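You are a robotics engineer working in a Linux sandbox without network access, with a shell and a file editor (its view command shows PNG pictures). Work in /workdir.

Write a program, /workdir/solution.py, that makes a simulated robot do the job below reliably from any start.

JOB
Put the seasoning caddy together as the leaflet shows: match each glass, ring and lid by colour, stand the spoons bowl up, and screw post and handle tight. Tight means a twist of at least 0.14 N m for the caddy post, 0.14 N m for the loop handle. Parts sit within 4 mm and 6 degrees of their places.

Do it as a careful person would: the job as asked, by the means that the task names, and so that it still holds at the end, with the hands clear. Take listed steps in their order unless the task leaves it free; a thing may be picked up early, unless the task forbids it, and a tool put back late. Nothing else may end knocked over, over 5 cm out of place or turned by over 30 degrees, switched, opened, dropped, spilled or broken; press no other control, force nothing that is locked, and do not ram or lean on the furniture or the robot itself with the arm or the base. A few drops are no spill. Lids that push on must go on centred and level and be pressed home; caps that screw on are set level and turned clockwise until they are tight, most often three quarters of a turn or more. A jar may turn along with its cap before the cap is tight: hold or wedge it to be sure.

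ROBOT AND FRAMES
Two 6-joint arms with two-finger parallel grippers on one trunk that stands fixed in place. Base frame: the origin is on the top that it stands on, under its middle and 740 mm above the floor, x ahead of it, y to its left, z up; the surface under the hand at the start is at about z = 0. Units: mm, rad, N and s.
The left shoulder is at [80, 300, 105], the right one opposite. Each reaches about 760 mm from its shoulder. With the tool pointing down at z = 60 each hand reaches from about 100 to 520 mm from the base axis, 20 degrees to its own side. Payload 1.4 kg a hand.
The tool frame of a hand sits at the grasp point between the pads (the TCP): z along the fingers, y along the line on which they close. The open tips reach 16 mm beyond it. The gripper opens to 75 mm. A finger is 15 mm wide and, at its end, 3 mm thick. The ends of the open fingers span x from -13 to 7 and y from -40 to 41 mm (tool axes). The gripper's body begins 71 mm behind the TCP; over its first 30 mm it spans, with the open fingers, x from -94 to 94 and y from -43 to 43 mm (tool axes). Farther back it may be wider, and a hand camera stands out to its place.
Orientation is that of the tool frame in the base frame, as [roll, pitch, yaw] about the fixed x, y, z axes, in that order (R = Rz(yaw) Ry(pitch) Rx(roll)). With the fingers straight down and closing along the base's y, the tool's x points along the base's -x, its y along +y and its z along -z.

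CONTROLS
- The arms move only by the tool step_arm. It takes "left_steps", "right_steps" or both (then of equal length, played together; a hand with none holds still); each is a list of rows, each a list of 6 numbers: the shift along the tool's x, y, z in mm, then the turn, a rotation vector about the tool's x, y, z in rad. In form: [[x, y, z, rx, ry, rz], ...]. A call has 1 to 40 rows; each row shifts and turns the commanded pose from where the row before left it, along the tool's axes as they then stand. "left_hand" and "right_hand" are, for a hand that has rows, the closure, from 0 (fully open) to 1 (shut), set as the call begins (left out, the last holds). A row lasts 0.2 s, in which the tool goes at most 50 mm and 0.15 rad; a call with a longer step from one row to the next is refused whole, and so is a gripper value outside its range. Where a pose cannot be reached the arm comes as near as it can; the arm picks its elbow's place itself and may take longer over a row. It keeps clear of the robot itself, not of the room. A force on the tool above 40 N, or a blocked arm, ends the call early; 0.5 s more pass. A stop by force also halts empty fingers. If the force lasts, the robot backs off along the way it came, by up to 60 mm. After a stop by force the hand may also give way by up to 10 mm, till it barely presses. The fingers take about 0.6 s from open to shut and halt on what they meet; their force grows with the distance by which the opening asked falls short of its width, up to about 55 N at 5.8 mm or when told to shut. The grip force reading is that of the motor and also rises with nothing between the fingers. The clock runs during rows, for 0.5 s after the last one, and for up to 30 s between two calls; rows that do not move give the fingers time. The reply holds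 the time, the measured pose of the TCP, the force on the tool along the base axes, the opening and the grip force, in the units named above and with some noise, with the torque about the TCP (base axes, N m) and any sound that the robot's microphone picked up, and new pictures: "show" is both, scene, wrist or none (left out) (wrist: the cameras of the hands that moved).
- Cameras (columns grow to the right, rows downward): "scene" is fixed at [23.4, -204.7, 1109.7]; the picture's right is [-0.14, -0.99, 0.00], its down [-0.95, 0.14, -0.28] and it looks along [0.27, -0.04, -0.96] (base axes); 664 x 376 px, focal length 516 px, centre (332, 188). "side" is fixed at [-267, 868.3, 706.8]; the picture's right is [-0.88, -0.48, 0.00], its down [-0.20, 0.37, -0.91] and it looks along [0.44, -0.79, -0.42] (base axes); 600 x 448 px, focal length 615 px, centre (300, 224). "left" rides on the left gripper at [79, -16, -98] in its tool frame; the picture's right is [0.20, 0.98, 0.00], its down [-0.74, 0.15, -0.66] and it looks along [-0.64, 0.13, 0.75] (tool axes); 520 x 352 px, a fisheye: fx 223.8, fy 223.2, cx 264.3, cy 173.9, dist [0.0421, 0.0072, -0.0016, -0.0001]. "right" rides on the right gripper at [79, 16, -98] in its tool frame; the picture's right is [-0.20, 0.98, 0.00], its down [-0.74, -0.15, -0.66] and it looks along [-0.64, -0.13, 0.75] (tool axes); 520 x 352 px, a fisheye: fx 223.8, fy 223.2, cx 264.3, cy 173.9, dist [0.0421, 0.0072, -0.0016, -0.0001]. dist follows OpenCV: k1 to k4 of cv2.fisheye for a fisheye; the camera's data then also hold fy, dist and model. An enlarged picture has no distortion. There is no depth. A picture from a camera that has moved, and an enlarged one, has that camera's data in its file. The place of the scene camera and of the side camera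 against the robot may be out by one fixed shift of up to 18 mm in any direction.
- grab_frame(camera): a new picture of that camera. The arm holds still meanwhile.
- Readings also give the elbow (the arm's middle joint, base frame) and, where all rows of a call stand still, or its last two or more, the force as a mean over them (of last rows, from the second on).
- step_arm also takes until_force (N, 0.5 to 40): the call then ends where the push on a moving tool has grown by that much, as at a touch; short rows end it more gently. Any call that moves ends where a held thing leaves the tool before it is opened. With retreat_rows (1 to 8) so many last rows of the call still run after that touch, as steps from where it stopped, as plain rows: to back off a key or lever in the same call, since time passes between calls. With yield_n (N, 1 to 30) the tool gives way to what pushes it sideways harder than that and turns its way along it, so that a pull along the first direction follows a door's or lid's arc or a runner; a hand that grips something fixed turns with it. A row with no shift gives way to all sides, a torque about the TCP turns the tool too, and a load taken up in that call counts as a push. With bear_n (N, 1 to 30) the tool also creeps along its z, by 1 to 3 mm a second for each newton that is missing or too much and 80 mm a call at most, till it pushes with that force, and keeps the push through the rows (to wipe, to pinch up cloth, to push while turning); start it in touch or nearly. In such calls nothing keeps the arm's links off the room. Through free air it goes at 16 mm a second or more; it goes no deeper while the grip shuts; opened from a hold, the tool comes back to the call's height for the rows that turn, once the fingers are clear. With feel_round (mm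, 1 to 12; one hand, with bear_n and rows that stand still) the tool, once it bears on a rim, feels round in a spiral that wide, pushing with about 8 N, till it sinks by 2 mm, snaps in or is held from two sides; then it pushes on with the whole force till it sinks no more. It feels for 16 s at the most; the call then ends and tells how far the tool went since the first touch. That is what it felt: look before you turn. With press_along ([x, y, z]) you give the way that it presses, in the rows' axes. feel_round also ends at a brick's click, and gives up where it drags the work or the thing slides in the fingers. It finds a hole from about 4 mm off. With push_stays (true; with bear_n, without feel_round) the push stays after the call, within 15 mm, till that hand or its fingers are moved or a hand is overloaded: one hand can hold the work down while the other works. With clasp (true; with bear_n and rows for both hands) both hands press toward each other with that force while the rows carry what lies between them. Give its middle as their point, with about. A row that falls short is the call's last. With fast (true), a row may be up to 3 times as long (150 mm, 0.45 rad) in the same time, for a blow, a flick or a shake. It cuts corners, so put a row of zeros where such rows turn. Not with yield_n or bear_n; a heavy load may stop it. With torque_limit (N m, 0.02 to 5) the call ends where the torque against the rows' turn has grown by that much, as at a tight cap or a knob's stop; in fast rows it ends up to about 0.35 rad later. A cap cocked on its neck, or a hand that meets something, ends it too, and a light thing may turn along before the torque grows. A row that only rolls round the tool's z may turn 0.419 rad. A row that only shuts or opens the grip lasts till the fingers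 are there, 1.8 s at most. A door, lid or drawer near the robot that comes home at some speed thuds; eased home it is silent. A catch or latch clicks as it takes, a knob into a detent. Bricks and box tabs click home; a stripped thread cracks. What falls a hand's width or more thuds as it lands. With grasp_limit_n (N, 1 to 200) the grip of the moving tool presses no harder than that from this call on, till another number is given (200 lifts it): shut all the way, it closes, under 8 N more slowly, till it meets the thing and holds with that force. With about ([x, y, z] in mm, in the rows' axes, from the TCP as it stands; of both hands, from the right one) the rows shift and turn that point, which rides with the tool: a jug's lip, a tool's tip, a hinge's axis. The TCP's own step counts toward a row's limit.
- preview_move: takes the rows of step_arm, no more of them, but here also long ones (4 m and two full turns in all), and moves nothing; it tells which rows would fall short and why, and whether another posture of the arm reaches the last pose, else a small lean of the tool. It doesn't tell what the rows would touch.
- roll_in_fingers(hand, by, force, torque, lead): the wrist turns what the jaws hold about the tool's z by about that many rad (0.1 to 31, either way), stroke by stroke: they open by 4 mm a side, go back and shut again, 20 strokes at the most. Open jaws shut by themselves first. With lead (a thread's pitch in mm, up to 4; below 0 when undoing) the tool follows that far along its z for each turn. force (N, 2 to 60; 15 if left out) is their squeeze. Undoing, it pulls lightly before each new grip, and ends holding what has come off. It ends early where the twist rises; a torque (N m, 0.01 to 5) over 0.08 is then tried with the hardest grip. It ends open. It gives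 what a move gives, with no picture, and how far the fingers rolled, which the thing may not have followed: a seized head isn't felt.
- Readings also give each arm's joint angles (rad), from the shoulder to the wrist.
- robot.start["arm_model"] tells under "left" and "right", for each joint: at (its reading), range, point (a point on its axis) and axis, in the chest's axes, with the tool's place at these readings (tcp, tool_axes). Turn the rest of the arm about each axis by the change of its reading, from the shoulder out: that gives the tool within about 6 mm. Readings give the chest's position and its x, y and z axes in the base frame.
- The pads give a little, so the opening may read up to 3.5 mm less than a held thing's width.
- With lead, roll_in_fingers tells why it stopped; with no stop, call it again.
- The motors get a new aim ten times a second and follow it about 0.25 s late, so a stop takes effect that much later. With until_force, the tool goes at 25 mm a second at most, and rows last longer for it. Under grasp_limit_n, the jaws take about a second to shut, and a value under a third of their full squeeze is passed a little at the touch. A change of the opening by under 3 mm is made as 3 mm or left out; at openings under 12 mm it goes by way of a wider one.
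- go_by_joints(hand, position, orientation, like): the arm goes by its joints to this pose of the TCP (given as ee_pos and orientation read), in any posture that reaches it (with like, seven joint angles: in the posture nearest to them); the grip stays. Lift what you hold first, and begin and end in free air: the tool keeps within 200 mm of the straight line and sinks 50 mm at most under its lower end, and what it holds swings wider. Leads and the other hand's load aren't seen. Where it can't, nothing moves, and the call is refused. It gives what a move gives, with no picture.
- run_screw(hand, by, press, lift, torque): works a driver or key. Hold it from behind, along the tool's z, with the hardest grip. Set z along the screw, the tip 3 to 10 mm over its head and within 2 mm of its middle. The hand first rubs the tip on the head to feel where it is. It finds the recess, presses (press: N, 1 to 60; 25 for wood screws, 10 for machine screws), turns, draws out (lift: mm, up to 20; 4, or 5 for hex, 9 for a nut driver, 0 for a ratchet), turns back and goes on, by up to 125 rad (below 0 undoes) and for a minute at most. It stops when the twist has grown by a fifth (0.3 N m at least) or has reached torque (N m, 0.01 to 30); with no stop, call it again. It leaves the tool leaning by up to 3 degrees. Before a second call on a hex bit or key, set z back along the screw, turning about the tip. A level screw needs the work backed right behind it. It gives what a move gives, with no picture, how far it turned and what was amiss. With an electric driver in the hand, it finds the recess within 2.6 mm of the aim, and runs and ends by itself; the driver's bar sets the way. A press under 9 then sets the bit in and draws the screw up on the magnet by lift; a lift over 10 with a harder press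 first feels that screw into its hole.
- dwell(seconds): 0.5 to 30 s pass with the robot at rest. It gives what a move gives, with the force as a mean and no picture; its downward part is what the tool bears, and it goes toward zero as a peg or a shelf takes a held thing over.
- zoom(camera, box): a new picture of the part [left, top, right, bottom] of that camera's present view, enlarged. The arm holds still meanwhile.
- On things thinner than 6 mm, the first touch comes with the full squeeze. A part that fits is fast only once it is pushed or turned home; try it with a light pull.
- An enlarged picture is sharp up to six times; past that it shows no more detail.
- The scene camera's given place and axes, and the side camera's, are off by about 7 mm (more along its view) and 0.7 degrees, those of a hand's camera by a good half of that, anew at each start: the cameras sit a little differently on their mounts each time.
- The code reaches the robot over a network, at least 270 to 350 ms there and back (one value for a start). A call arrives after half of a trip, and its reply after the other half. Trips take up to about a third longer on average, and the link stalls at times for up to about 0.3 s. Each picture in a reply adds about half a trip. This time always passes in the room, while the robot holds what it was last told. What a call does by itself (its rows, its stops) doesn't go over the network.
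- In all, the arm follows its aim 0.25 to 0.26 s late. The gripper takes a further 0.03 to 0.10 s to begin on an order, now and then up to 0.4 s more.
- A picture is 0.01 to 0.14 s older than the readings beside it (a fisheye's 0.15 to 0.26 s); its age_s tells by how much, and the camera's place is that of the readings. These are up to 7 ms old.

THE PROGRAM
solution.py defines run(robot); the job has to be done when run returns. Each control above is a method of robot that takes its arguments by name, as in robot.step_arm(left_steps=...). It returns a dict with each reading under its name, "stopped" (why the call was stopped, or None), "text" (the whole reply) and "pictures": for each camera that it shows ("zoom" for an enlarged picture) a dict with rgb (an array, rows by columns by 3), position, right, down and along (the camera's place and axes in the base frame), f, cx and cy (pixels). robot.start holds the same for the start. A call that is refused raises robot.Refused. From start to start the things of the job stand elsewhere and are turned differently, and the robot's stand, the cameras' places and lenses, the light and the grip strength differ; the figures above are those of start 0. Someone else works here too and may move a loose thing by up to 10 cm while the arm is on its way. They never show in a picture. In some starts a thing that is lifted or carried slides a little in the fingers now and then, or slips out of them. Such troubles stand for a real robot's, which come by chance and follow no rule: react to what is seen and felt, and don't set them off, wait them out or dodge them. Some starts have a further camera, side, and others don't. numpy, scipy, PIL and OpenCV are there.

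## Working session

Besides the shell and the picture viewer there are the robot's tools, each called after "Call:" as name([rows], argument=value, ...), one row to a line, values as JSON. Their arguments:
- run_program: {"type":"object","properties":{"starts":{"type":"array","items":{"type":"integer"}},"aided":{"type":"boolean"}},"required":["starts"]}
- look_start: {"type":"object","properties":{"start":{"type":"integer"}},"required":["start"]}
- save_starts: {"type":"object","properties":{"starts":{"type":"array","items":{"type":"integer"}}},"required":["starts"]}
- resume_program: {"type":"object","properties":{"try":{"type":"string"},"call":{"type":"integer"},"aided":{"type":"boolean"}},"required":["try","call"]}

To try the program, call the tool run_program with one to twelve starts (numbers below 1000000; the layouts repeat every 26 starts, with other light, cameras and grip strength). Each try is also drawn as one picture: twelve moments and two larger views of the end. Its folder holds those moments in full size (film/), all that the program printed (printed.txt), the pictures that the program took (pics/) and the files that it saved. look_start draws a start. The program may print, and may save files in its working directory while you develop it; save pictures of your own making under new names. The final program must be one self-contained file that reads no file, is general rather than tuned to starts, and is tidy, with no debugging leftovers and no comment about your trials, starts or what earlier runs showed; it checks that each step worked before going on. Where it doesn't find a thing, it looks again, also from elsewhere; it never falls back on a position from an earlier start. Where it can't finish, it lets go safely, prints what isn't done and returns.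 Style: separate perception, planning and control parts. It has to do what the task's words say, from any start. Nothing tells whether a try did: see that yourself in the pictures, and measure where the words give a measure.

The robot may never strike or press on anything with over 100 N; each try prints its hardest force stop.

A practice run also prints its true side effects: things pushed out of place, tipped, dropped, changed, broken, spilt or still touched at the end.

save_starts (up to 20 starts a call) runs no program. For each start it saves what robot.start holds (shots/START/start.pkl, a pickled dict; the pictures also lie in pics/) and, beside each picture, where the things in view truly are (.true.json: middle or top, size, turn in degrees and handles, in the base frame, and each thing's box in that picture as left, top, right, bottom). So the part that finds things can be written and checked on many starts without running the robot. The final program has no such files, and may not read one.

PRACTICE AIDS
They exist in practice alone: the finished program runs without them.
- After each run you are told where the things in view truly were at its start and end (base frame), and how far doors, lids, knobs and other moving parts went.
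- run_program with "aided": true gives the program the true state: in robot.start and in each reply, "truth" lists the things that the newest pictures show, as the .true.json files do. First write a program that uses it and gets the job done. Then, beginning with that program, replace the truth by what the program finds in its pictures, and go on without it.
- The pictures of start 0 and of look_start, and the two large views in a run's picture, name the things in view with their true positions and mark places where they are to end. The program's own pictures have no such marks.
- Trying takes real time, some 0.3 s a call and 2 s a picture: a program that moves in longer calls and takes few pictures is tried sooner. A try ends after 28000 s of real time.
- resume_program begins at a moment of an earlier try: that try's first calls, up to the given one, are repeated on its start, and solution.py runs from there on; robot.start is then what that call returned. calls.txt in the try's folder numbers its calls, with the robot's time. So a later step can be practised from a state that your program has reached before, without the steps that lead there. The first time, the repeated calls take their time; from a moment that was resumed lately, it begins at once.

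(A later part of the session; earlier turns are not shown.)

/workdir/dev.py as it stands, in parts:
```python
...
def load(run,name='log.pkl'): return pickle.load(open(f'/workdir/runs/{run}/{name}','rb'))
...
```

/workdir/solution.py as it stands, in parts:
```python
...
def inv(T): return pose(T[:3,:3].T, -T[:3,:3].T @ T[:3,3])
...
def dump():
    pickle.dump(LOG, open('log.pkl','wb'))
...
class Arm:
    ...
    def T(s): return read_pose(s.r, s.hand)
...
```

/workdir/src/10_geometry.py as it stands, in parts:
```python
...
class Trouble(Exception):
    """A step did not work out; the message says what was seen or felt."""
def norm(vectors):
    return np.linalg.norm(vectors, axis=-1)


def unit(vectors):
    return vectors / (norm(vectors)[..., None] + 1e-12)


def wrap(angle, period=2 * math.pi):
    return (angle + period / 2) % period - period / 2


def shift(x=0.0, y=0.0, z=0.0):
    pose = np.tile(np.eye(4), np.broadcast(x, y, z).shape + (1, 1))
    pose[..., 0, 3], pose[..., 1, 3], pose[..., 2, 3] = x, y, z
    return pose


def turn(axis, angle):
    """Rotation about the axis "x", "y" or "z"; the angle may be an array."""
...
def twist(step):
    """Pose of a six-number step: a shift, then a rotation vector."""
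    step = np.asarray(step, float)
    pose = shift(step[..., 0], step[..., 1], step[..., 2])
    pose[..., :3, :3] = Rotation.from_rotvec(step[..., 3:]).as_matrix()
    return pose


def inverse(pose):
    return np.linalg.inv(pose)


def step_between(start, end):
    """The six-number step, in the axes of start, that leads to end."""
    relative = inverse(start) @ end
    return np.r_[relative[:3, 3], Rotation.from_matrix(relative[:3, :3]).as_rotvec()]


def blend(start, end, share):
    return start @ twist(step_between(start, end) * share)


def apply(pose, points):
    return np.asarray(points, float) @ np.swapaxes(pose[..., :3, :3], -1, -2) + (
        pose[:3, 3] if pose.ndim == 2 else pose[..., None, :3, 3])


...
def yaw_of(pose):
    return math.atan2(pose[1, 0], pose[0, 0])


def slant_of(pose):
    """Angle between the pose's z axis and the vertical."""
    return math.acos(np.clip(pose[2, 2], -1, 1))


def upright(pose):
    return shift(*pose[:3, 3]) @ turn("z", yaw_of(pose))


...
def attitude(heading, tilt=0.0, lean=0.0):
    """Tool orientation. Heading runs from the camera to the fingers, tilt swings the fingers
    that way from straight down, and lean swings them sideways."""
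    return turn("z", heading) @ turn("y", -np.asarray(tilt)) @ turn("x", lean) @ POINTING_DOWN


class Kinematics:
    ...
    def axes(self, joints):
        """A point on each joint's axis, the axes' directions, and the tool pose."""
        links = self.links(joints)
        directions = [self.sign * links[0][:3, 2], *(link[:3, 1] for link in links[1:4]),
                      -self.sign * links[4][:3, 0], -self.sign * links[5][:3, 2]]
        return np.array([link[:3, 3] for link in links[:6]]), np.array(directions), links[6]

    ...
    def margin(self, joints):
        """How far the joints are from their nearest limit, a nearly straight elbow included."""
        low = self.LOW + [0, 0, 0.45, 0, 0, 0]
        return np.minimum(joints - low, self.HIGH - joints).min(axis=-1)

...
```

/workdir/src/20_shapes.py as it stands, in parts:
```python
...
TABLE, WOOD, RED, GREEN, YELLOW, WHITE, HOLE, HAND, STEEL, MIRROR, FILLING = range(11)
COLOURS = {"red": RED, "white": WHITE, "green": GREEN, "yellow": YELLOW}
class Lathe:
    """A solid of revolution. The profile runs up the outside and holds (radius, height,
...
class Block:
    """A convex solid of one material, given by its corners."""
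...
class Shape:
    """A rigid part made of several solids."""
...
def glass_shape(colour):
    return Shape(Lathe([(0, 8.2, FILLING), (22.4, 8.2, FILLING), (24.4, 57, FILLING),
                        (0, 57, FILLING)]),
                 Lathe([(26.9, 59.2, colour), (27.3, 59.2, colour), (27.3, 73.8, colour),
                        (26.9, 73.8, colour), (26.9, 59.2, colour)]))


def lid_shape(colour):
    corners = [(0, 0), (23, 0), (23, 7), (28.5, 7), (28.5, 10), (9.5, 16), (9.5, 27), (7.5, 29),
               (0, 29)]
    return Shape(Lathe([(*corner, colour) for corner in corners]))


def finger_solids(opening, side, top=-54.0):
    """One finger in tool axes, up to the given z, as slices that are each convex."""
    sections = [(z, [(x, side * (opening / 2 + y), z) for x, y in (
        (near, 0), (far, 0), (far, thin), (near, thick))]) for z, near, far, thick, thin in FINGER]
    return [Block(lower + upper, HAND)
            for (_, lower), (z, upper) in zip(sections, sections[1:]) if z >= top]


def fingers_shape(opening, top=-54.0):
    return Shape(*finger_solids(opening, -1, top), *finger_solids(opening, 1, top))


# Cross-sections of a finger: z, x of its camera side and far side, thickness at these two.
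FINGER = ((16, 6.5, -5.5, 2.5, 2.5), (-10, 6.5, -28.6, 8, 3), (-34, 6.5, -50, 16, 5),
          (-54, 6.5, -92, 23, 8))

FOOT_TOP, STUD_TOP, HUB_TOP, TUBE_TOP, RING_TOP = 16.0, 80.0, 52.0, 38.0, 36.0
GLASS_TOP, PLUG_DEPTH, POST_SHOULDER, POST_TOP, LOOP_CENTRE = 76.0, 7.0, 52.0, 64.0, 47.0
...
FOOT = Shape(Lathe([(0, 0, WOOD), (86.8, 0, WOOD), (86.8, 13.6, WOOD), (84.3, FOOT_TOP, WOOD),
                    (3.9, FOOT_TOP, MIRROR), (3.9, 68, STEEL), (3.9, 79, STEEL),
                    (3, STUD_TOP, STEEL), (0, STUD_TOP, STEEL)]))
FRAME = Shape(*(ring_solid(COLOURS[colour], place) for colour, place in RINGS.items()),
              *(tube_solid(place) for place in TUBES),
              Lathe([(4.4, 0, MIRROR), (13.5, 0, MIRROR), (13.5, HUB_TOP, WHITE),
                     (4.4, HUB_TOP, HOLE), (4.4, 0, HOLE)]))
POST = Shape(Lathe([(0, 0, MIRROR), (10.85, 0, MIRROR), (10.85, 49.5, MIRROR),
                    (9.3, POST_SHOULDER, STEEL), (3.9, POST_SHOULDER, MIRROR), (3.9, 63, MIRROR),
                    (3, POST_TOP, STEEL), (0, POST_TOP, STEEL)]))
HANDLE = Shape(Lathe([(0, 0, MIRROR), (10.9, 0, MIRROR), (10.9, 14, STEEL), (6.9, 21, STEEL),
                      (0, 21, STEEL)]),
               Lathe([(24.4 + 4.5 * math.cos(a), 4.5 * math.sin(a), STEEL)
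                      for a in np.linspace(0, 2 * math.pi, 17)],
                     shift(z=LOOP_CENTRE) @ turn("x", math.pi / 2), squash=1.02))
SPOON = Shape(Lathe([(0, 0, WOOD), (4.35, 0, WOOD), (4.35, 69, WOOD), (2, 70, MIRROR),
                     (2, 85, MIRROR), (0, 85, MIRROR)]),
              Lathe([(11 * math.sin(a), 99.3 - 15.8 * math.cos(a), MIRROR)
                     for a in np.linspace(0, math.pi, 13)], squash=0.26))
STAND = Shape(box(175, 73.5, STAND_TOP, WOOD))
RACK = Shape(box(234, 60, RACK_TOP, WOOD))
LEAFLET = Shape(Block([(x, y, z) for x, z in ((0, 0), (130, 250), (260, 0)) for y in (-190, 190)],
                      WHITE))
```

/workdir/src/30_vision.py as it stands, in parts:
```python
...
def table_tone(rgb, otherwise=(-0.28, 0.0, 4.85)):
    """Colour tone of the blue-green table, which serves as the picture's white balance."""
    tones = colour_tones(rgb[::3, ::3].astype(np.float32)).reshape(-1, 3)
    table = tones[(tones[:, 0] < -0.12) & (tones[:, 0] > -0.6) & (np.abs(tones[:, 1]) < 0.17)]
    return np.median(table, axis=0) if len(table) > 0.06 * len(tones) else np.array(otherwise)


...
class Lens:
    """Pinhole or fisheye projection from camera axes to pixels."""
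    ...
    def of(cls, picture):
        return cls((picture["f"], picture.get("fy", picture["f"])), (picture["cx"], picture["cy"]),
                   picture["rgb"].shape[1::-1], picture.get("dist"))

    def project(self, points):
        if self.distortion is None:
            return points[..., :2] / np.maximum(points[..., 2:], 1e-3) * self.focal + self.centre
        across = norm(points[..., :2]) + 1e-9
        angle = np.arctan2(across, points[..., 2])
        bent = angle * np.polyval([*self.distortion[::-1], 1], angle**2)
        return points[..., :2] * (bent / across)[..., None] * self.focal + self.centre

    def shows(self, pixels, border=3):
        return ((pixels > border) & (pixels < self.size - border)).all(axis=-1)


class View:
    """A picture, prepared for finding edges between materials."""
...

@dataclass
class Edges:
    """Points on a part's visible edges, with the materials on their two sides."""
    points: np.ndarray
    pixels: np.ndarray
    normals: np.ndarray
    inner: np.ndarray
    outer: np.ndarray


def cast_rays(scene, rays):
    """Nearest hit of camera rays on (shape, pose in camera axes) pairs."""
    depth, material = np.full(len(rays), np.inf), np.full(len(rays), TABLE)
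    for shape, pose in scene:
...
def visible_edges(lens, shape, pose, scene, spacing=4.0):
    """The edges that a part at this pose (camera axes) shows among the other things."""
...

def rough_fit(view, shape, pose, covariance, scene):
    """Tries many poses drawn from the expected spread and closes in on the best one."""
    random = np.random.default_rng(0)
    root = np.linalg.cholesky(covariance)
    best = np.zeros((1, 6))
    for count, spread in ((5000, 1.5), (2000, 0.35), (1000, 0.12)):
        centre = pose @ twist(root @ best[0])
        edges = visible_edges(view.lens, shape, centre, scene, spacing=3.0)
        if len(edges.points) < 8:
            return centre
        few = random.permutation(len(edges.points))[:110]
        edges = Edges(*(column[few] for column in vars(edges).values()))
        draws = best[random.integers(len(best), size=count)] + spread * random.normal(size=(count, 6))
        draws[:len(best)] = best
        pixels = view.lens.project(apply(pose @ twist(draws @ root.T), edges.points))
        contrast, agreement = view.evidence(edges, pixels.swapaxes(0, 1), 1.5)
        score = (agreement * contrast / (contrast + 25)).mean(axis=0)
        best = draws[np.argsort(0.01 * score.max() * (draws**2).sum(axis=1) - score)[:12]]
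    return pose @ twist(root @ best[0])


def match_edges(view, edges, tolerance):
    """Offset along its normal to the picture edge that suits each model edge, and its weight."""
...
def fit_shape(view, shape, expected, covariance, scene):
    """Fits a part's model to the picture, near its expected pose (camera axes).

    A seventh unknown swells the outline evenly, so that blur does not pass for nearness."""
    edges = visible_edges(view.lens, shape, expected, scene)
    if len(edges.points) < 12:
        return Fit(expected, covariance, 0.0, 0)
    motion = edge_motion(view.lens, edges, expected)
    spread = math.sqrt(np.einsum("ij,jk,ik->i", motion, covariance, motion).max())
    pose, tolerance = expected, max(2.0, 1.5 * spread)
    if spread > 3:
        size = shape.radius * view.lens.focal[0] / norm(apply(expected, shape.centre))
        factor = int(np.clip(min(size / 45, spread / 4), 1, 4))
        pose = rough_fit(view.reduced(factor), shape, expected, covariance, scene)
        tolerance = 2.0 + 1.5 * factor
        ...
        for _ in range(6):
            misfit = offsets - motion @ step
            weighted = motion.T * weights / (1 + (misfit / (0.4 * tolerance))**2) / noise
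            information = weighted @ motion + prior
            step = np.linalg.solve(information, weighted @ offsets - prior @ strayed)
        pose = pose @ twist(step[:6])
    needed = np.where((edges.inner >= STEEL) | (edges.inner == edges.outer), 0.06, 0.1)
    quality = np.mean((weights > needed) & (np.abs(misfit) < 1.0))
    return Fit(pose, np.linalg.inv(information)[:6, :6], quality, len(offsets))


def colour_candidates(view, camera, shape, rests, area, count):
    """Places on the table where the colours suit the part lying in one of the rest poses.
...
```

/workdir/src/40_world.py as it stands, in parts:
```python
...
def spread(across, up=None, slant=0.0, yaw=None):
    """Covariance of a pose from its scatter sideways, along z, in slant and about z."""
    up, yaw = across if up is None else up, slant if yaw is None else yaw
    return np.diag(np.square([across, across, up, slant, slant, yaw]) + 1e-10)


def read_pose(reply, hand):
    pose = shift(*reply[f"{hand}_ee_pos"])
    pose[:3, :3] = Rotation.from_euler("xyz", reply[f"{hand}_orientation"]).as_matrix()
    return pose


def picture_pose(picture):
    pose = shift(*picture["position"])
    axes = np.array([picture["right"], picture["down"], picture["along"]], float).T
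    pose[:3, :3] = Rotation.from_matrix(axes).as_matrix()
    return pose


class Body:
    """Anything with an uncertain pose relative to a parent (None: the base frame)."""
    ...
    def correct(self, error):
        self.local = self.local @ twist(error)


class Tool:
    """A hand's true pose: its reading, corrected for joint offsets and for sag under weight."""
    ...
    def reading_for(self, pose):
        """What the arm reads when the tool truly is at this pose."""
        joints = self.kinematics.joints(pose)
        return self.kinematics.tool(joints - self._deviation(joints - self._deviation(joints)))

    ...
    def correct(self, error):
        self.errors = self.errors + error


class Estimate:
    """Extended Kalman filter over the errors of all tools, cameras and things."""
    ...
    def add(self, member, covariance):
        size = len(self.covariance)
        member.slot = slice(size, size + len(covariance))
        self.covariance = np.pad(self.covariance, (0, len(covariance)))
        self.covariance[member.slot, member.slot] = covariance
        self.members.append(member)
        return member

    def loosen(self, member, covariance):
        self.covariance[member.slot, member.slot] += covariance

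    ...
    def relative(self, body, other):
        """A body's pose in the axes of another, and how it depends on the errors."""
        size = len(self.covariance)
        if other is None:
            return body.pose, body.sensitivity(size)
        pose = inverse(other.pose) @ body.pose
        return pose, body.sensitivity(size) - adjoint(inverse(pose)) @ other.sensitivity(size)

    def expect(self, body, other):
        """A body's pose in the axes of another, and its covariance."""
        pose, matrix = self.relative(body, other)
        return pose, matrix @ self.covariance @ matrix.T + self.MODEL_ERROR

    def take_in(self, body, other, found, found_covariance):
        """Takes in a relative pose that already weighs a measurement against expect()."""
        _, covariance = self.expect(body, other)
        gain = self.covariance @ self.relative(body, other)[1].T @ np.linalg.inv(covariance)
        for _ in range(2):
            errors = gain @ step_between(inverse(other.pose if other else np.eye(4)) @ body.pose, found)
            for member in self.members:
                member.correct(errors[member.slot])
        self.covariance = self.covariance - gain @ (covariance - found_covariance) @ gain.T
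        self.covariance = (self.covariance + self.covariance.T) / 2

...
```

View /workdir/tmp/m.png

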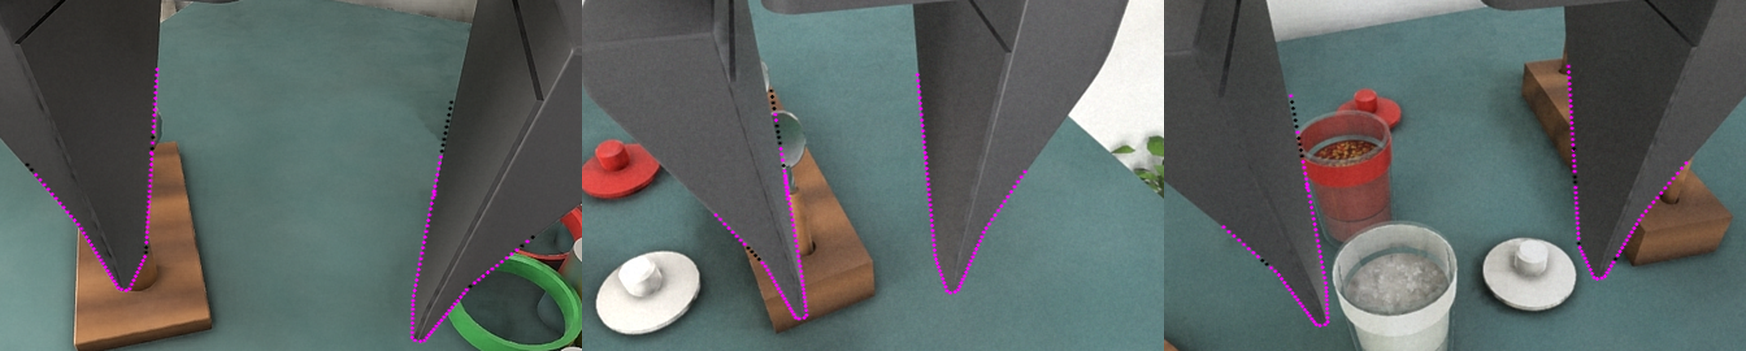

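```bash
cd /workdir; python3 - <<'EOF'
p='src/20_shapes.py';s=open(p).read()
a=s.index("FINGER = (");b=s.index("FOOT_TOP, STUD_TOP")
s=s[:a]+"""FINGER = ((16, 6.5, -6.4, 2.8, 2), (-8, 6.5, -23.6, 7, 2), (-34, 6.5, -42.5, 16.6, 2.5),
          (-56, 6.5, -92, 25, 8))
PALM = Shape(Block(list(itertools.product((-94, 8), (-62, 62), (-90, -54))), HAND))

"""+s[b:]
a=s.index("def finger_solids");b=s.index("# Cross-sections")
s=s[:a]+'''def fingers_shape(opening):
    """Both fingers in tool axes, as slices that are each convex."""
    solids = []
    for side in (-1, 1):
        sections = [[(x, side * (opening / 2 + y), z)
                     for x, y in ((near, 0), (far, 0), (far, thin), (near, thick))]
                    for z, near, far, thick, thin in FINGER]
        solids += [Block(lower + upper, HAND) for lower, upper in zip(sections, sections[1:])]
    return Shape(*solids)


'''+s[b:]
open(p,'w').write(s)

p='src/30_vision.py';s=open(p).read()
a=s.index("@dataclass\nclass Fit");b=s.index("def rough_fit")
s=s[:a]+'''@dataclass
class Fit:
    """What one picture says of a part's pose in camera axes.

    quality is the share of the model's edges that were found. information and pull describe
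    the measurement alone, as a Gaussian over steps from the fitted pose."""
    pose: np.ndarray
    quality: float = 0.0
    information: np.ndarray = None
    pull: np.ndarray = None


'''+s[b:]
s=s.replace("return Fit(expected, covariance, 0.0, 0)","return Fit(expected)")
s=s.replace("""    return Fit(pose, np.linalg.inv(information)[:6, :6], quality, len(offsets))""","""    measured = np.linalg.inv(np.linalg.inv(information)[:6, :6]) - prior[:6, :6]
    return Fit(pose, quality, measured, prior[:6, :6] @ step_between(expected, pose))""")
open(p,'w').write(s)

p='src/40_world.py';s=open(p).read()
a=s.index("    def take_in(")
s=s[:a]+'''    def _weigh(self, body, other, fit, covariance):
        """Best step from the expected pose, its covariance, and how likely the fit was."""
        offset = step_between(self.relative(body, other)[0], fit.pose)
        pull = fit.pull + fit.information @ offset
        after = np.linalg.inv(np.linalg.inv(covariance) + fit.information)
        volume = np.linalg.slogdet(np.eye(6) + covariance @ fit.information)[1]
        return after @ pull, after, 0.5 * (pull @ after @ pull - volume)

    def likelihood(self, body, other, fit, extra):
        """Log-likelihood of a fit if the relative pose were less certain by extra."""
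        return self._weigh(body, other, fit, self.expect(body, other)[1] + extra)[2]

    def take_in(self, body, other, fit):
        expected, covariance = self.expect(body, other)
        step, after, _ = self._weigh(body, other, fit, covariance)
        gain = self.covariance @ self.relative(body, other)[1].T @ np.linalg.inv(covariance)
        errors = gain @ step
        for member in self.members:
            member.correct(errors[member.slot])
        self.covariance = self.covariance - gain @ (covariance - after) @ gain.T
        self.covariance = (self.covariance + self.covariance.T) / 2


ON_TABLE = spread(1.0, 0.0, 0.0, 1.5 * DEG)


class Thing(Body):
    """A thing of the job. play is how it can shift on its parent when it is disturbed;
    period is the turn about z after which it looks the same (0: it is round)."""

    def __init__(self, name, shape, period=0.0, mass=0.0, quality=0.45):
        super().__init__(name, shape)
        self.period, self.mass, self.quality = period, mass, quality
        self.play, self.found = ON_TABLE, False

    def rest_poses(self):
        return [turn("z", yaw) for yaw in np.arange(0, max(self.period, 1e-3), 10 * DEG)]

    def chain(self):
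        """This thing and all things that it rests on."""
        return [self] + (self.parent.chain() if isinstance(self.parent, Thing) else [])


class World:
    """Looks with the cameras and keeps the estimate of where everything is."""

    WORK_AREA = (30, 640, -760, 580)
    DISTURBANCES = ((0.0, 0.0), (1.5, -4.0), (6.0, -8.0))

    def __init__(self, robot):
        self.robot, self.estimate = robot, Estimate()
        self.tools, self.cameras, self.mounts, self.lenses, self.tones = {}, {}, {}, {}, {}
        self.openings = {hand: robot.start[f"{hand}_opening"] for hand in HANDS}
        for name in (*HANDS, "scene"):
            picture = robot.start["pictures"][name]
            self.lenses[name], self.tones[name] = Lens.of(picture), table_tone(picture["rgb"])
            if name == "scene":
                camera = Body(name, None, None, picture_pose(picture))
                self.cameras[name] = self.estimate.add(camera, spread(14, 18, 0.7 * DEG))
                continue
            tool = self.tools[name] = self.estimate.add(
                Tool(name, read_pose(robot.start, name)),
                np.diag(np.r_[Tool.OFFSET_SPREAD, Tool.SAG_SPREAD]**2))
            self.mounts[name] = inverse(tool.reading) @ picture_pose(picture)
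            self.cameras[name] = self.estimate.add(Body(name, None, tool, self.mounts[name]),
                                                   spread(3.5, slant=0.35 * DEG))
        self.things = []
        self.foot = self._new("foot", FOOT)
        self.frame = self._new("ring frame", FRAME, 2 * math.pi, 0.1)
        self.rack = self._new("spoon rack", RACK, math.pi)
        self.stand = self._new("stand", STAND, math.pi)
        self.leaflet = self._new("leaflet", LEAFLET, math.pi, quality=0.25)
        self.lids = {name: self._new(f"{name} lid", lid_shape(colour), 0, 0.02, 0.5)
                     for name, colour in COLOURS.items()}
        self.glasses = {name: self._new(f"{name} glass", glass_shape(colour), 0, 0.15, 0.35)
                        for name, colour in COLOURS.items()}
        self.post = self._new("post", POST, 0, 0.1, 0.4)
        self.handle = self._new("loop handle", HANDLE, math.pi, 0.06, 0.4)
        self.spoons = [self._new(f"spoon {k + 1}", SPOON, math.pi, 0.01, 0.35) for k in range(4)]

    def _new(self, *details, **more):
        self.things.append(self.estimate.add(Thing(*details, **more), spread(0)))
        return self.things[-1]

    def put(self, thing, parent, local, covariance, play):
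        self.estimate.put(thing, parent, local, covariance)
        thing.play, thing.found = play, True

    # ---- pictures ---------------------------------------------------------------------

    def _view(self, name, picture):
        if name in HANDS:
            tool = self.tools[name]
            tool.reading = picture_pose(picture) @ inverse(self.mounts[name])
            joints = tool.kinematics.joints(tool.reading)
            travel = np.minimum(np.abs(joints - tool.joints_at_last_look), 1.0)
            tool.joints_at_last_look = joints
            drift = (0.025 * DEG)**2 + (0.15 * DEG)**2 * travel
            self.estimate.loosen(tool, np.diag(np.r_[drift, np.zeros(6)]))
        return View(picture["rgb"], Lens.of(picture), table_tone(picture["rgb"], self.tones[name]))

    def wide_view(self, hand):
        return self._view(hand, self.robot.grab_frame(camera=hand)["pictures"][hand])

    def close_view(self, hand, bodies):
        """An enlarged picture that takes in the bodies wherever they may well be."""
        lens, pixels = self.lenses[hand], []
        for body in bodies:
            pose, covariance = self.estimate.expect(body, self.cameras[hand])
            slack = 10 + 2.5 * math.sqrt(np.trace(covariance[:3, :3]))
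            points = apply(pose, body.shape.points)
            pixels += [lens.project(points + slack * np.array(way)) for way in
                       ((1, 0, 0), (-1, 0, 0), (0, 1, 0), (0, -1, 0))]
        pixels = np.clip(np.vstack(pixels), 0, lens.size)
        middle = (pixels.min(axis=0) + pixels.max(axis=0)) / 2
        half = np.clip(np.ptp(pixels, axis=0).max() / 2, 85, 150)
        middle = np.clip(middle, half, lens.size - half)
        area = [int(value) for value in (*(middle - half), *(middle + half))]
        return self._view(hand, self.robot.zoom(camera=hand, box=area)["pictures"]["zoom"])

    def scene_view(self, area):
        """The scene camera's picture, made sharper over an area by enlarged tiles."""
        picture = self.robot.grab_frame(camera="scene")["pictures"]["scene"]
        lens, camera = Lens.of(picture), self.cameras["scene"].pose
        factor = int(np.clip(round(camera[2, 3] / lens.focal[0] / 1.1), 2, 4))
        mosaic = cv2.resize(picture["rgb"], None, fx=factor, fy=factor, interpolation=cv2.INTER_CUBIC)
        sharp = Lens(lens.focal * factor, lens.centre * factor, lens.size * factor)
        places = np.mgrid[area[0]:area[1]:30, area[2]:area[3]:30, 0:1].reshape(3, -1).T
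        pixels = lens.project(apply(inverse(camera), places))
        pixels, tile = pixels[lens.shows(pixels)], lens.size // factor
        origin = pixels.min(axis=0).astype(int) if len(pixels) else 0
        for cell in np.unique((pixels - origin) // tile, axis=0):
            corner = np.minimum(origin + cell * tile, lens.size - tile)
            zoom = self.robot.zoom(camera="scene", box=[int(v) for v in (*corner, *(corner + tile))])
            paste_tile(mosaic, sharp, zoom["pictures"]["zoom"])
        return View(mosaic, sharp, table_tone(picture["rgb"]))

    def _others(self, name, body):
        """All that may hide the body or stand behind it, in the camera's axes."""
        to_camera = inverse(self.cameras[name].pose)
        others = [(thing.shape, to_camera @ thing.pose) for thing in self.things
                  if thing.found and thing is not body]
        if name in HANDS:
            tool = inverse(self.cameras[name].local)
            others += [(fingers_shape(self.openings[name]), tool), (PALM, tool)]
        return others

    # ---- measuring --------------------------------------------------------------------

    def calibrate_camera(self, hand):
        """Finds how the hand's camera sits on its mount from the outline of the fingers."""
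        camera = self.cameras[hand]
        fingers = Body("fingers", fingers_shape(self.openings[hand]), self.tools[hand])
        view = self.close_view(hand, [fingers])
        pose, covariance = self.estimate.expect(fingers, camera)
        fit = fit_shape(view, fingers.shape, pose, covariance, [(PALM, pose)])
        if fit.quality > 0.3:
            self.estimate.take_in(fingers, camera, fit)
        return fit.quality > 0.3

    def _disturbance(self, name, thing):
        """Covariance that a unit disturbance of the arm and the things adds to a view."""
        matrix = self.estimate.relative(thing, self.cameras[name])[1]
        loose = [(member, member.play) for member in thing.chain()]
        if name in HANDS and thing.chain()[-1].parent is not self.tools[name]:
            loose.append((self.tools[name], np.diag([(0.06 * DEG)**2] * 6 + [0] * 6)))
        return loose, sum(matrix[:, m.slot] @ play @ matrix[:, m.slot].T for m, play in loose)

    def measure(self, name, view, thing):
        """Fits a thing near where it is expected; tells whether it is there."""
        camera, others = self.cameras[name], self._others(name, thing)
        pose, covariance = self.estimate.expect(thing, camera)
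        loose, extra = self._disturbance(name, thing)
        fit = fit_shape(view, thing.shape, pose, covariance + 0.8**2 * extra, others)
        if fit.quality < thing.quality + 0.25:
            wider = fit_shape(view, thing.shape, pose, covariance + 5**2 * extra, others)
            fit = wider if wider.quality > fit.quality + 0.05 else fit
        if fit.quality < thing.quality:
            return False
        size = max(self.DISTURBANCES, key=lambda case: case[1] + self.estimate.likelihood(
            thing, camera, fit, case[0]**2 * extra))[0]
        for member, play in loose:
            self.estimate.loosen(member, size**2 * play)
        self.estimate.take_in(thing, camera, fit)
        return True

    def look(self, hand, *things):
        """Takes one picture and tells for each thing whether it is where it was expected."""
        view = self.close_view(hand, things)
        return [self.measure(hand, view, thing) for thing in things]

    def search(self, name, view, thing, area):
        """Seeks a thing that stands on the table anywhere in an area."""
        camera, others = self.cameras[name], self._others(name, thing)
        best, place = Fit(None), None
        for candidate in colour_candidates(view, camera.pose, thing.shape, thing.rest_poses(), area, 5):
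            if any(other.found and other is not thing and not other.parent and other.shape.distance(
                    apply(inverse(other.pose) @ candidate, [thing.shape.centre * [1, 1, 0] + [0, 0, 9]]))[0] < 5
                   for other in self.things):
                continue
            pose = inverse(camera.pose) @ candidate
            sight = np.r_[unit(inverse(pose)[:3, 3]) * norm(pose[:3, 3]) * 0.015, 0, 0, 0]
            covariance = np.outer(sight, sight) + spread(
                max(5, thing.shape.radius / 12), 1, 0.7 * DEG, 6 * DEG if thing.period else 0)
            fit = fit_shape(view, thing.shape, pose, covariance, others)
            if fit.quality > best.quality:
                best, place = fit, candidate
            if best.quality > thing.quality + 0.35:
                break
        if best.quality < thing.quality:
            return False
        self.put(thing, None, place, spread(60, 0.15, 0.1 * DEG, 0.5 if thing.period else 0), ON_TABLE)
        self.estimate.take_in(thing, camera, best)
        return True

    def survey(self):
        """Finds what it can of the things not yet found in the scene camera's picture."""
        view = self.scene_view(self.WORK_AREA)
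        for thing in (self.foot, self.frame, self.rack, self.stand, self.leaflet,
                      *self.lids.values(), *self.glasses.values()):
            if not thing.found:
                self.search("scene", view, thing, self.WORK_AREA)
        return view
'''
open(p,'w').write(s)

p='src/30_vision.py';s=open(p).read()
s=s.replace('''@dataclass
class Edges:''','''def paste_tile(mosaic, lens, picture):
    """Draws an enlarged picture into a mosaic of the same camera, at the mosaic's brightness."""
    own = Lens.of(picture)
    scale = lens.focal / own.focal
    matrix = np.c_[np.diag(scale), lens.centre - 0.5 - scale * (own.centre - 0.5)]
    size = tuple(int(side) for side in lens.size)
    tile = cv2.warpAffine(picture["rgb"], matrix, size, borderMode=cv2.BORDER_REPLICATE)
    inside = cv2.warpAffine(np.ones(own.size[::-1], np.float32), matrix, size) > 0.99
    gain = np.median(mosaic[inside]) / max(np.median(tile[inside]), 1)
    mosaic[inside] = np.clip(tile[inside] * gain, 0, 255)


@dataclass
class Edges:''')
open(p,'w').write(s)
EOF
cat > src/50_plan.py <<'EOF'


# ======================================================================================
# Planning: clearance, grasps and routes
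# ======================================================================================

GRIP_POINT = np.array([1.0, 0.0, 13.0])
JOINT_MARGIN = 2.5 * DEG
ROBOT_PARTS = [
    (Shape(Lathe([(0, 0, HAND), (55, 0, HAND), (55, 60, HAND), (32, 60, HAND), (32, 600, HAND),
                  (0, 600, HAND)])), np.eye(4)),
    *((Shape(Lathe([(0, 0, HAND), (62, 0, HAND), (62, 170, HAND), (0, 170, HAND)])),
       shift(*KINEMATICS[hand].base[:2])) for hand in HANDS)]


def hand_spheres(opening):
    """Centres (tool axes) and radii of spheres that fill the fingers, palm, wrist and camera."""
    spheres, table = [], np.array(FINGER[::-1], float)
    for z in (14.5, 10, 5, -1, -8, -16, -25, -34, -43, -52):
        near, far, thick, thin = (np.interp(z, table[:, 0], column) for column in table.T[1:])
        for share in np.linspace(0, 1, 2 + int((near - far) / 11)):
            radius = (thick + share * (thin - thick)) / 2
            x = near - radius + share * (far - near + 2 * radius)
            spheres += [(x, side * (opening / 2 + radius), z, radius) for side in (-1, 1)]
    spheres += [(x, y, -71, 12) for x in np.linspace(-84, -2, 6) for y in np.linspace(-33, 33, 5)]
    spheres += [(x, side * (opening / 2 + 16), -60, 9) for x in np.linspace(-84, 0, 6)
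                for side in (-1, 1)]
    spheres += [(-44, 0, z, 36) for z in (-105, -135, -165)] + [(-82, 0, -98, 20)]
    spheres += [(x, 0, -112, 14) for x in (5, 25, 45, 62)] + [(85, y, -105, 21) for y in (-16, 16)]
    spheres = np.array(spheres, float)
    return spheres[:, :3], spheres[:, 3]


def gaps(centres, radii, obstacles, enough=40.0):
    """For each row of spheres, the least gap to the obstacles and the table, up to enough."""
    gap = np.minimum(centres[..., 2] - radii, enough)
    radii = np.broadcast_to(radii, gap.shape)
    for shape, pose in obstacles:
        near = norm(centres - apply(pose, shape.centre)) < shape.radius + radii + enough
        if near.any():
            distance = shape.distance(apply(inverse(pose), centres[near])) - radii[near]
            gap[near] = np.minimum(gap[near], distance)
    return gap.min(axis=-1)


def heading_of(pose):
    return math.atan2(-pose[0, 1], pose[1, 1])


def grip_pose(place, heading, tilt):
    """Tool pose that has the finger ends at a place."""
    return shift(*place) @ attitude(heading, tilt) @ shift(*-GRIP_POINT)


@dataclass
class Grip:
    """A way to take a part: at which height on its axis, how wide it is there, and, unless
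    it is round, along which direction of its own the hand heads."""
    height: float
    width: float
    direction: float = None
    penalty: float = 0.0


@dataclass
class Seat:
    """Where a part belongs: its place on a base, how far it goes in, and what to look at."""
    base: Thing
    place: tuple
    depth: float
    landmarks: tuple
    keeps_yaw: bool = False

    @property
    def position(self):
        return apply(self.base.pose, self.place)


@dataclass
class Transfer:
    """How one hand is to take a part and to hold it over its seat."""
    hand: str
    grip: Grip
    tilt: float
    pick_heading: float
    place_heading: float
    cost: float = field(default=0.0)


class Planner:
    """Judges tool poses by reach and clearance in the world as it is estimated."""

    TILTS = np.arange(0, 56, 5) * DEG

    def __init__(self, world):
        self.world = world

    def obstacles(self, *without):
        """All that stands about, apart from things in a hand."""
        return ROBOT_PARTS + [
            (thing.shape, thing.pose) for thing in self.world.things
            if thing.found and thing not in without and thing.chain()[-1].parent is None]

    def joints(self, hand, poses):
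        """Joint angles as the arm would read them."""
        return KINEMATICS[hand].joints(poses) - self.world.tools[hand].errors[:6]

    def reach(self, hand, poses):
        return KINEMATICS[hand].margin(self.joints(hand, poses))

    def clearance(self, hand, poses, opening, obstacles, load=None):
        """Least gap of hand, forearm and load (a thing in the hand) at each of the tool poses."""
        centres, radii = hand_spheres(opening)
        if load is not None:
            centres = np.vstack([centres, apply(load.local, load.shape.points[::2])])
            radii = np.r_[radii, np.full(len(centres) - len(radii), 2.0)]
        links = KINEMATICS[hand].links(KINEMATICS[hand].joints(poses))
        elbow, wrist, knuckle = (links[k][..., :3, 3] for k in (2, 3, 4))
        arm = np.stack([wrist + share * (elbow - wrist) for share in (0, 0.2, 0.4)]
                       + [(knuckle + wrist) / 2, knuckle + 0.5 * links[3][..., :3, 0] * 90], axis=-2)
        return gaps(np.concatenate([apply(poses, centres), arm], axis=-2),
                    np.r_[radii, [42] * 5], obstacles)

    def costs(self, hand, place, headings, opening, lifts, obstacles, own):
        """Cost of each tilt (rows) and heading (columns) for gripping at a place and rising by
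        the lifts. own are the obstacles that the open fingers may pass closely."""
        poses = grip_pose(place, headings[None], self.TILTS[:, None])
        poses = shift(z=np.array(lifts, float))[:, None, None] @ poses
        reach = self.reach(hand, poses).min(axis=0)
        usable, gap = reach > JOINT_MARGIN, np.zeros(reach.shape)
        if usable.any():
            gap[usable] = np.minimum(
                self.clearance(hand, poses[:, usable], opening, obstacles).min(axis=0),
                self.clearance(hand, poses[0, usable], opening + 30, own) + 4)
        swing = wrap(headings - KINEMATICS[hand].bearing(place))
        cost = (30 / np.maximum(gap, 0.1) + 8 * DEG / np.maximum(reach, 1e-3) + 0.5 * swing**2
                + 4 * (self.TILTS[:, None] - 15 * DEG)**2)
        return np.where(usable & (gap > 1.0), cost, np.inf)

    def headings(self, hand, place, part=None, grip=None):
        if grip is None or grip.direction is None:
            return KINEMATICS[hand].bearing(place) + np.arange(-100, 101, 10) * DEG
        return yaw_of(part.pose) + grip.direction + np.array([0, math.pi])

    def transfers(self, part, grips, seat, hands=HANDS):
        """The best way for each hand and grip to bring a part to its seat, cheapest first."""
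        obstacles, found = self.obstacles(part), []
        for hand, grip in itertools.product(hands, grips):
            source = apply(part.pose, [0, 0, grip.height])
            target = seat.position + [0, 0, grip.height]
            pick_headings = self.headings(hand, source, part, grip)
            place_headings = pick_headings if seat.keeps_yaw else self.headings(hand, target)
            pick = self.costs(hand, source, pick_headings, pick_opening(grip), (0, 20, 45, 70),
                              obstacles, [(part.shape, part.pose)])
            if not np.isfinite(pick).any():
                continue
            place = self.costs(hand, target, place_headings, release_opening(grip),
                               np.linspace(0, max(seat.depth + 22, 45), 4), obstacles, [])
            total = pick[:, :, None] + place[:, None, :]
            if seat.keeps_yaw:
                total = total + np.where(np.eye(len(pick_headings)), 0, np.inf)
            tilt, first, second = np.unravel_index(total.argmin(), total.shape)
            if np.isfinite(total.min()):
                found.append(Transfer(hand, grip, self.TILTS[tilt], pick_headings[first],
                                      place_headings[second], total.min() + grip.penalty))
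        return sorted(found, key=lambda transfer: transfer.cost)

    def within_limits(self, hand, poses):
        """The poses, with the wrist swung out as far as its limits demand."""
        kinematics, offsets = KINEMATICS[hand], self.world.tools[hand].errors[:6]
        joints = np.clip(self.joints(hand, poses), kinematics.LOW + 1.2 * JOINT_MARGIN,
                         kinematics.HIGH - 1.2 * JOINT_MARGIN)
        return kinematics.tool(joints + offsets)

    def _sweep(self, hand, start, end, height, radius):
        """Poses that rise from start, swing round the arm's base at a height, no farther out
        than radius, and come down to end."""
        kinematics, corners = KINEMATICS[hand], []
        for pose in (start, end):
            bearing = kinematics.bearing(pose[:3, 3])
            corners.append([bearing, norm(pose[:2, 3] - kinematics.base[:2]), pose[2, 3],
                            bearing + wrap(heading_of(pose) - bearing)])
        (bearing_a, out_a, z_a, heading_a), (bearing_b, out_b, z_b, heading_b) = corners
        high_a, high_b, stops = max(z_a, height), max(z_b, height), []
        for share, out, z in ((0, out_a, z_a), (0, out_a, min(high_a, z_a + 30)),
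                              (0, min(out_a, radius), high_a), (1, min(out_b, radius), high_b),
                              (1, out_b, min(high_b, z_b + 30)), (1, out_b, z_b)):
            stops.append([share, out, z])
        stops = np.array(stops)
        swing = abs(bearing_b - bearing_a) * max(out_a, out_b) + 200 * abs(heading_b - heading_a)
        tilting = step_between(start, turn("z", heading_a - heading_b) @ end) * [0, 0, 0, 1, 1, 1]
        length = np.r_[0, np.cumsum(norm(np.diff(stops, axis=0) * [swing + 200 * norm(tilting), 1, 1]))]
        along = np.unique(np.r_[np.linspace(0, length[-1], 2 + int(length[-1] / 15)), length])
        share, out, z = (np.interp(along, length, column) for column in stops.T)
        bearing = bearing_a + share * (bearing_b - bearing_a)
        poses = turn("z", share * (heading_b - heading_a)) @ start @ twist(np.outer(share, tilting))
        poses[:, :3, 3] = np.c_[kinematics.base[0] + out * np.cos(bearing),
                                kinematics.base[1] + out * np.sin(bearing), z]
        return poses, np.minimum(along, length[-1] - along)

    def route(self, hand, start, end, load=None, level=False, wanted=25.0):
        """The lowest path that keeps well clear. With level, the load stays upright."""
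        obstacles, opening = self.obstacles(), self.world.openings[hand]
        at_ends = self.clearance(hand, np.array([start, end]), opening, obstacles, load).min()
        best, best_lack = None, np.inf
        lowest = min(start[2, 3], end[2, 3])
        for height, radius in itertools.product(np.arange(lowest, 340, 20), (700, 420, 330)):
            poses, from_ends = self._sweep(hand, start, end, height, radius)
            if not level:
                poses[1:-1] = self.within_limits(hand, poses[1:-1])
            if self.reach(hand, poses).min() < min(1 * DEG, self.reach(hand, poses[[0, -1]]).min()):
                continue
            gap = self.clearance(hand, poses, opening, obstacles, load)
            lack = (np.minimum(wanted, at_ends - 1 + 0.3 * from_ends) - gap).max()
            if lack <= 0:
                return poses
            if lack < best_lack:
                best, best_lack = poses, lack
        if best_lack > 0.6 * wanted:
            raise Trouble(f"no clear way for the {hand} arm")
        return best

    def parking(self, hand):
        side = -KINEMATICS[hand].sign
        return shift(60, 600 * side, 230) @ attitude(side * math.pi / 2, 25 * DEG)


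def pick_opening(grip):
    return min(75.0, grip.width + 22)


def release_opening(grip):
    return min(75.0, max(grip.width + 9, 16))
EOF
cat > src/60_control.py <<'EOF'


# ======================================================================================
# Control
# ======================================================================================

class Arm:
    """Drives one arm. Poses given to it are true ones; command is the pose, as read, at which
    the arm would come to rest if friction and contact let it."""

    FRICTION_BAND = np.array([0.2, 0.5, 0.45, 0.3, 0.3, 0.3]) * DEG
    STILL = [0.0] * 6

    def __init__(self, robot, world, hand):
        self.robot, self.world, self.hand = robot, world, hand
        self.tool, self.reply = world.tools[hand], robot.start
        self.command, self.load = self.tool.reading, None

    @property
    def pose(self):
        return self.tool.pose

    @property
    def opening(self):
        return self.reply[f"{self.hand}_opening"]

    @property
    def force(self):
        return np.array(self.reply.get(f"{self.hand}_mean force") or self.reply[f"{self.hand}_contact_force"])

    @property
    def twist_torque(self):
        """Torque against a clockwise turn about the vertical."""
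        return self.reply[f"{self.hand}_wrist_torque"][2]

    def _step(self, rows, **options):
        self.reply = self.robot.step_arm(**{f"{self.hand}_steps": rows}, **options)
        self.tool.reading = read_pose(self.reply, self.hand)
        self.world.openings[self.hand] = self.opening
        return self.reply["stopped"]

    def _drive(self, readings, still=0, may_stop=False, **options):
        """Sends the rows that lead through these poses as read."""
        rows = []
        for reading in readings:
            step = step_between(self.command, reading)
            count = max(1, math.ceil(max(norm(step[:3]) / 48, norm(step[3:]) / 0.145)))
            start = self.command
            for share in np.arange(1, count + 1) / count:
                pose = start @ twist(step * share)
                rows.append([float(value) for value in step_between(self.command, pose)])
                self.command = pose
        rows += [self.STILL] * still
        for first in range(0, len(rows), 40):
            stopped = self._step(rows[first:first + 40], **options)
            if stopped:
                self.command = self.tool.reading
                if may_stop:
                    return stopped
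                raise Trouble(f"the {self.hand} arm was stopped: {stopped}")
        return None

    def _closure(self, opening):
        return {} if opening is None else {f"{self.hand}_hand": float(np.clip(1 - opening / 75, 0, 1))}

    def _timed(self, poses, speed):
        """Readings, one for each row, along a path that starts and ends gently."""
        path = [self.command] + [self.tool.reading_for(pose) for pose in poses]
        steps = np.array([step_between(a, b) for a, b in zip(path, path[1:])])
        rows_needed = np.r_[0, np.cumsum(np.maximum(norm(steps[:, :3]), 300 * norm(steps[:, 3:]))
                                         / (0.2 * speed) + 1e-9)]
        count = math.ceil(1.3 * rows_needed[-1] + 1)
        clock = np.arange(1, count + 1) / count
        progress = clock - 0.5 * np.sin(2 * math.pi * clock) / (2 * math.pi)
        places = np.interp(progress * rows_needed[-1], rows_needed, np.arange(len(path)))
        index = np.minimum(places.astype(int), len(steps) - 1)
        return [path[k] @ twist(steps[k] * (place - k)) for k, place in zip(index, places)]

    def follow(self, poses, speed=150.0, opening=None, **options):
        """Moves along true poses at about this speed (mm/s)."""
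        return self._drive(self._timed(poses, speed), **self._closure(opening), **options)

    def move(self, pose, speed=80.0, **options):
        return self.follow([pose], speed, **options)

    def forget_lag(self):
        """In free air: takes the reading for the command if the two have drifted apart."""
        lag = step_between(self.command, self.tool.reading)
        if norm(lag[:3]) > 12 or norm(lag[3:]) > 3 * DEG:
            self.command = self.tool.reading

    def settle(self, pose, tolerance=0.8, tries=4):
        """Goes to a nearby pose exactly. A dying tremor of the joints takes out their friction."""
        kinematics = self.tool.kinematics
        for _ in range(tries):
            aim = self.tool.reading_for(pose)
            joints = kinematics.joints(aim)
            tremor = [kinematics.tool(joints + 2.4 * (1 - k / 12) * (-1)**k * self.FRICTION_BAND)
                      for k in range(12)]
            self._drive(self._timed([pose], 60.0) + tremor + [aim])
            error = self.tool.reading[:3, 3] - aim[:3, 3]
            self.command = blend(self.command, self.tool.reading, 0.9 if norm(error) > 2.5 else 0.5)
            if norm(error[:2]) < tolerance and abs(error[2]) < 2 * tolerance:
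                break

    def open(self, opening):
        self._step([self.STILL] * 3, **self._closure(opening))

    def close(self, force):
        """Shuts the fingers with this force and gives the width between them."""
        self._step([self.STILL] * 6, grasp_limit_n=force, **self._closure(0))
        return self.opening

    def feel_in(self, force, width):
        """Presses straight down and feels round for the hole."""
        down = [float(value) for value in -self.command[2, :3]]
        self._step([self.STILL] * 5, bear_n=force, feel_round=width, press_along=down)
        self.command = shift(z=-max(self.force[2], 0)) @ self.tool.reading
EOF
cat > devhooks.py <<'EOF'


# ---------------- dev hooks (not part of the final program) ----------------
import pickle, time, os, sys, traceback
np.set_printoptions(precision=2, suppress=True, linewidth=200)
class DevRobot:
    def __init__(s, robot): s.r=robot; s.start=robot.start; s.Refused=robot.Refused; s.n=0; s.truth={}; s.last=robot.start; s.clock=0
    def __getattr__(s, name):
        f=getattr(s.r,name)
        def call(**kw):
            s.n+=1; r=f(**kw); s.last=r; s.clock=r.get('clock',s.clock)
            if r.get('stopped'): print(f'   [{s.n}] STOPPED', r['stopped'])
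            for k in r:
                if 'sound' in k or 'heard' in k or 'micro' in k: print(f'   [{s.n}] SOUND',k,r[k])
            s.note(r)
            return r
        return call
    def note(s,r):
        if 'truth' in r and r.get('pictures'): s.truth=r['truth']
DEV={}
def dev_overlay(view,items,others):
    im=view.rgb.copy()
    for shape,pose in items:
        e=visible_edges(view.lens,shape,pose,[o for o in others if o[0] is not shape],5)
        if not len(e.points): continue
        o,w=match_edges(view,e,1.3)
        for p,ww,oo in zip(e.pixels,w,o): cv2.circle(im,tuple(int(v) for v in p*16-8),11,(255,0,255) if ww>.06 and abs(oo)<1.3 else (0,0,0),-1,cv2.LINE_AA,4)
    return im
def dev_truth(thing):
    alias={'red glass':'chilli','white glass':'sugar','yellow glass':'fish','green glass':'vinegar'}
    n=alias.get(thing.name,thing.name.split()[0] if 'spoon ' in thing.name and 'rack' not in thing.name else thing.name)
    ts=[t for t in DEV['robot'].truth if n in t['name']]
    if not ts: return ''
    half={'foot':40,'ring frame':26,'post':32,'loop handle':39}.get(thing.name,38 if 'glass' in thing.name else 14.5 if 'lid' in thing.name else 57.5)
    c=apply(thing.pose,[0,0,half]);t=min(ts,key=lambda t:norm(c-t['centre']))
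    return f"true {t['centre']} yaw {t['yaw']} tilt {t['tilt']} est-true {c-t['centre']}"
_fit_shape=fit_shape
def fit_shape(view,shape,expected,cov,scene):
    f=_fit_shape(view,shape,expected,cov,scene);DEV.setdefault('fits',[]).append((f,expected,cov,scene,shape));return f
def dev_wrap(name):
    orig=getattr(World,name)
    def wrapped(self,cam,view,thing,*a):
        DEV['fits']=[];before=thing.pose;t0=time.time();ok=orig(self,cam,view,thing,*a);n=DEV['robot'].n
        if DEV['fits']:
            f,exp,cov,scene,shape=max(DEV['fits'],key=lambda x:x[0].quality);d=step_between(exp,f.pose)
            print(f"   [{n}] {name} {cam} {thing.name}: {'ok' if ok else 'NO'} q",' '.join('%.2f'%x[0].quality for x in DEV['fits']),'d',(thing.pose[:3,:3]@d[:3]).round(1),(d[3:]/DEG).round(1),'m%.0f'%(d@np.linalg.solve(cov,d)),'slant %.1f'%(slant_of(thing.pose)/DEG),dev_truth(thing))
            if DEV.get('view') is not view: DEV['view']=view;DEV['im']=view.rgb.copy()
            v=View.__new__(View);v.__dict__=dict(view.__dict__,rgb=DEV['im']);DEV['im']=dev_overlay(v,[(shape,f.pose)],scene)
            cv2.imwrite(f'v{n:04d}.jpg',DEV['im'][::-1,::-1,::-1] if cam in HANDS else DEV['im'][...,::-1],[1,88])
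            DEV.setdefault('cases',[]).append(dict(n=n,name=thing.name,cam=cam,ok=ok,lens=vars(view.lens),table=view.table,exp=exp,cov=cov,pose=f.pose,q=f.quality,opening=self.openings.get(cam),mount=self.cameras[cam].local,
                camera=self.cameras[cam].pose,reading=self.tools[cam].reading if cam in HANDS else None,poses={t.name:t.pose for t in self.things if t.found},truth=DEV['robot'].truth))
        else: print(f"   [{n}] {name} {cam} {thing.name}: no candidates")
        return ok
    setattr(World,name,wrapped)
dev_wrap('measure');dev_wrap('search')
class DevPickler(pickle.Pickler):
    def persistent_id(s,o):
        if isinstance(o,DevRobot): return ('robot',)
        if isinstance(o,type) and o.__name__ in globals() and globals()[o.__name__] is o: return ('class',o.__name__)
        if isinstance(o,Shape): return ('shape',[t.name for t in DEV['job'].world.things if t.shape is o][0])
        if isinstance(o,dict) and 'pictures' in o: return ('reply',{k:v for k,v in o.items() if k!='pictures'})
class DevUnpickler(pickle.Unpickler):
    def persistent_load(s,p):
        if p[0]=='robot': return DEV['robot']
        if p[0]=='class': return globals()[p[1]]
        if p[0]=='reply': return p[1]
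        if 'fresh' not in DEV: DEV['fresh']=World(type('R',(),{'start':DEV['start0']})())
        return [t.shape for t in DEV['fresh'].things if t.name==p[1]][0]
def checkpoint(label):
    r=DEV['robot'];print(f'== checkpoint {label} at call {r.n}, clock {r.clock}, real {time.time()-DEV["t0"]:.0f}')
    with open(f'ck_{r.n:04d}.pkl','wb') as f:
        pickle.dump((r.n,DEV['start0']),f);DevPickler(f).dump(DEV['job'])
def dev_begin(robot):
    DEV.clear();DEV['robot']=r=DevRobot(robot);DEV['t0']=time.time();DEV['start0']=robot.start
    if RESUME:
        import io,base64,zlib
        f=io.BytesIO(zlib.decompress(base64.b64decode(RESUME)));r.n,DEV['start0']=pickle.load(f);DEV['job']=DevUnpickler(f).load()
    else: DEV['job']=Job(r)
    return DEV['job']
def dev_end():
    pickle.dump(DEV.get('cases',[]),open('cases.pkl','wb'));print('real time %.0f'%(time.time()-DEV['t0']))
EOF
cat > build.py <<'EOF'
"""python3 build.py final | dev [exp file] [checkpoint file]"""
import sys,glob,base64,zlib
s=''.join(open(f).read() for f in sorted(glob.glob('/workdir/src/*.py')))
if sys.argv[1]=='dev':
    s+=open('/workdir/devhooks.py').read()
    ck=[a for a in sys.argv[2:] if a.endswith('.pkl')]
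    s+='RESUME=%r\n'%(base64.b64encode(zlib.compress(open(ck[0],'rb').read())).decode() if ck else None)
    s+=open(([a for a in sys.argv[2:] if a.endswith('.py')]+['/workdir/exp/full.py'])[0]).read()
open('/workdir/solution.py','w').write(s);compile(s,'solution.py','exec');print(len(s.splitlines()),'lines')
EOF
cat > src/70_job.py <<'EOF'


# ======================================================================================
# The job
# ======================================================================================

class Job:
    def __init__(self, robot):
        self.robot, self.world = robot, World(robot)
        self.planner = Planner(self.world)
        self.arms = {hand: Arm(robot, self.world, hand) for hand in HANDS}

    def clear_view(self):
        """Lifts both hands from where they start and swings them out of the scene camera's view."""
        for hand, arm in self.arms.items():
            start = arm.pose
            raised = shift(z=30) @ start
            high = shift(*start[:2, 3], 230) @ attitude(heading_of(start), 25 * DEG)
            arm.follow([raised, *self.planner.route(hand, self.planner.within_limits(hand, high),
                                                    self.planner.parking(hand))])
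            self.world.calibrate_camera(hand)
EOF
cat > exp/s1.py <<'EOF'
def run(robot):
    job=dev_begin(robot)
    try:
        job.clear_view()
        for f in DEV['fits']: print('fingers',f[0].quality,step_between(f[1],f[0].pose))
        v=job.world.survey()
        pickle.dump(dict(rgb=v.rgb,lens=vars(v.lens),table=v.table,start=robot.start),open('mosaic.pkl','wb'))
    finally: dev_end()
EOF
python3 build.py dev exp/s1.py
```

```text
1536 lines
```

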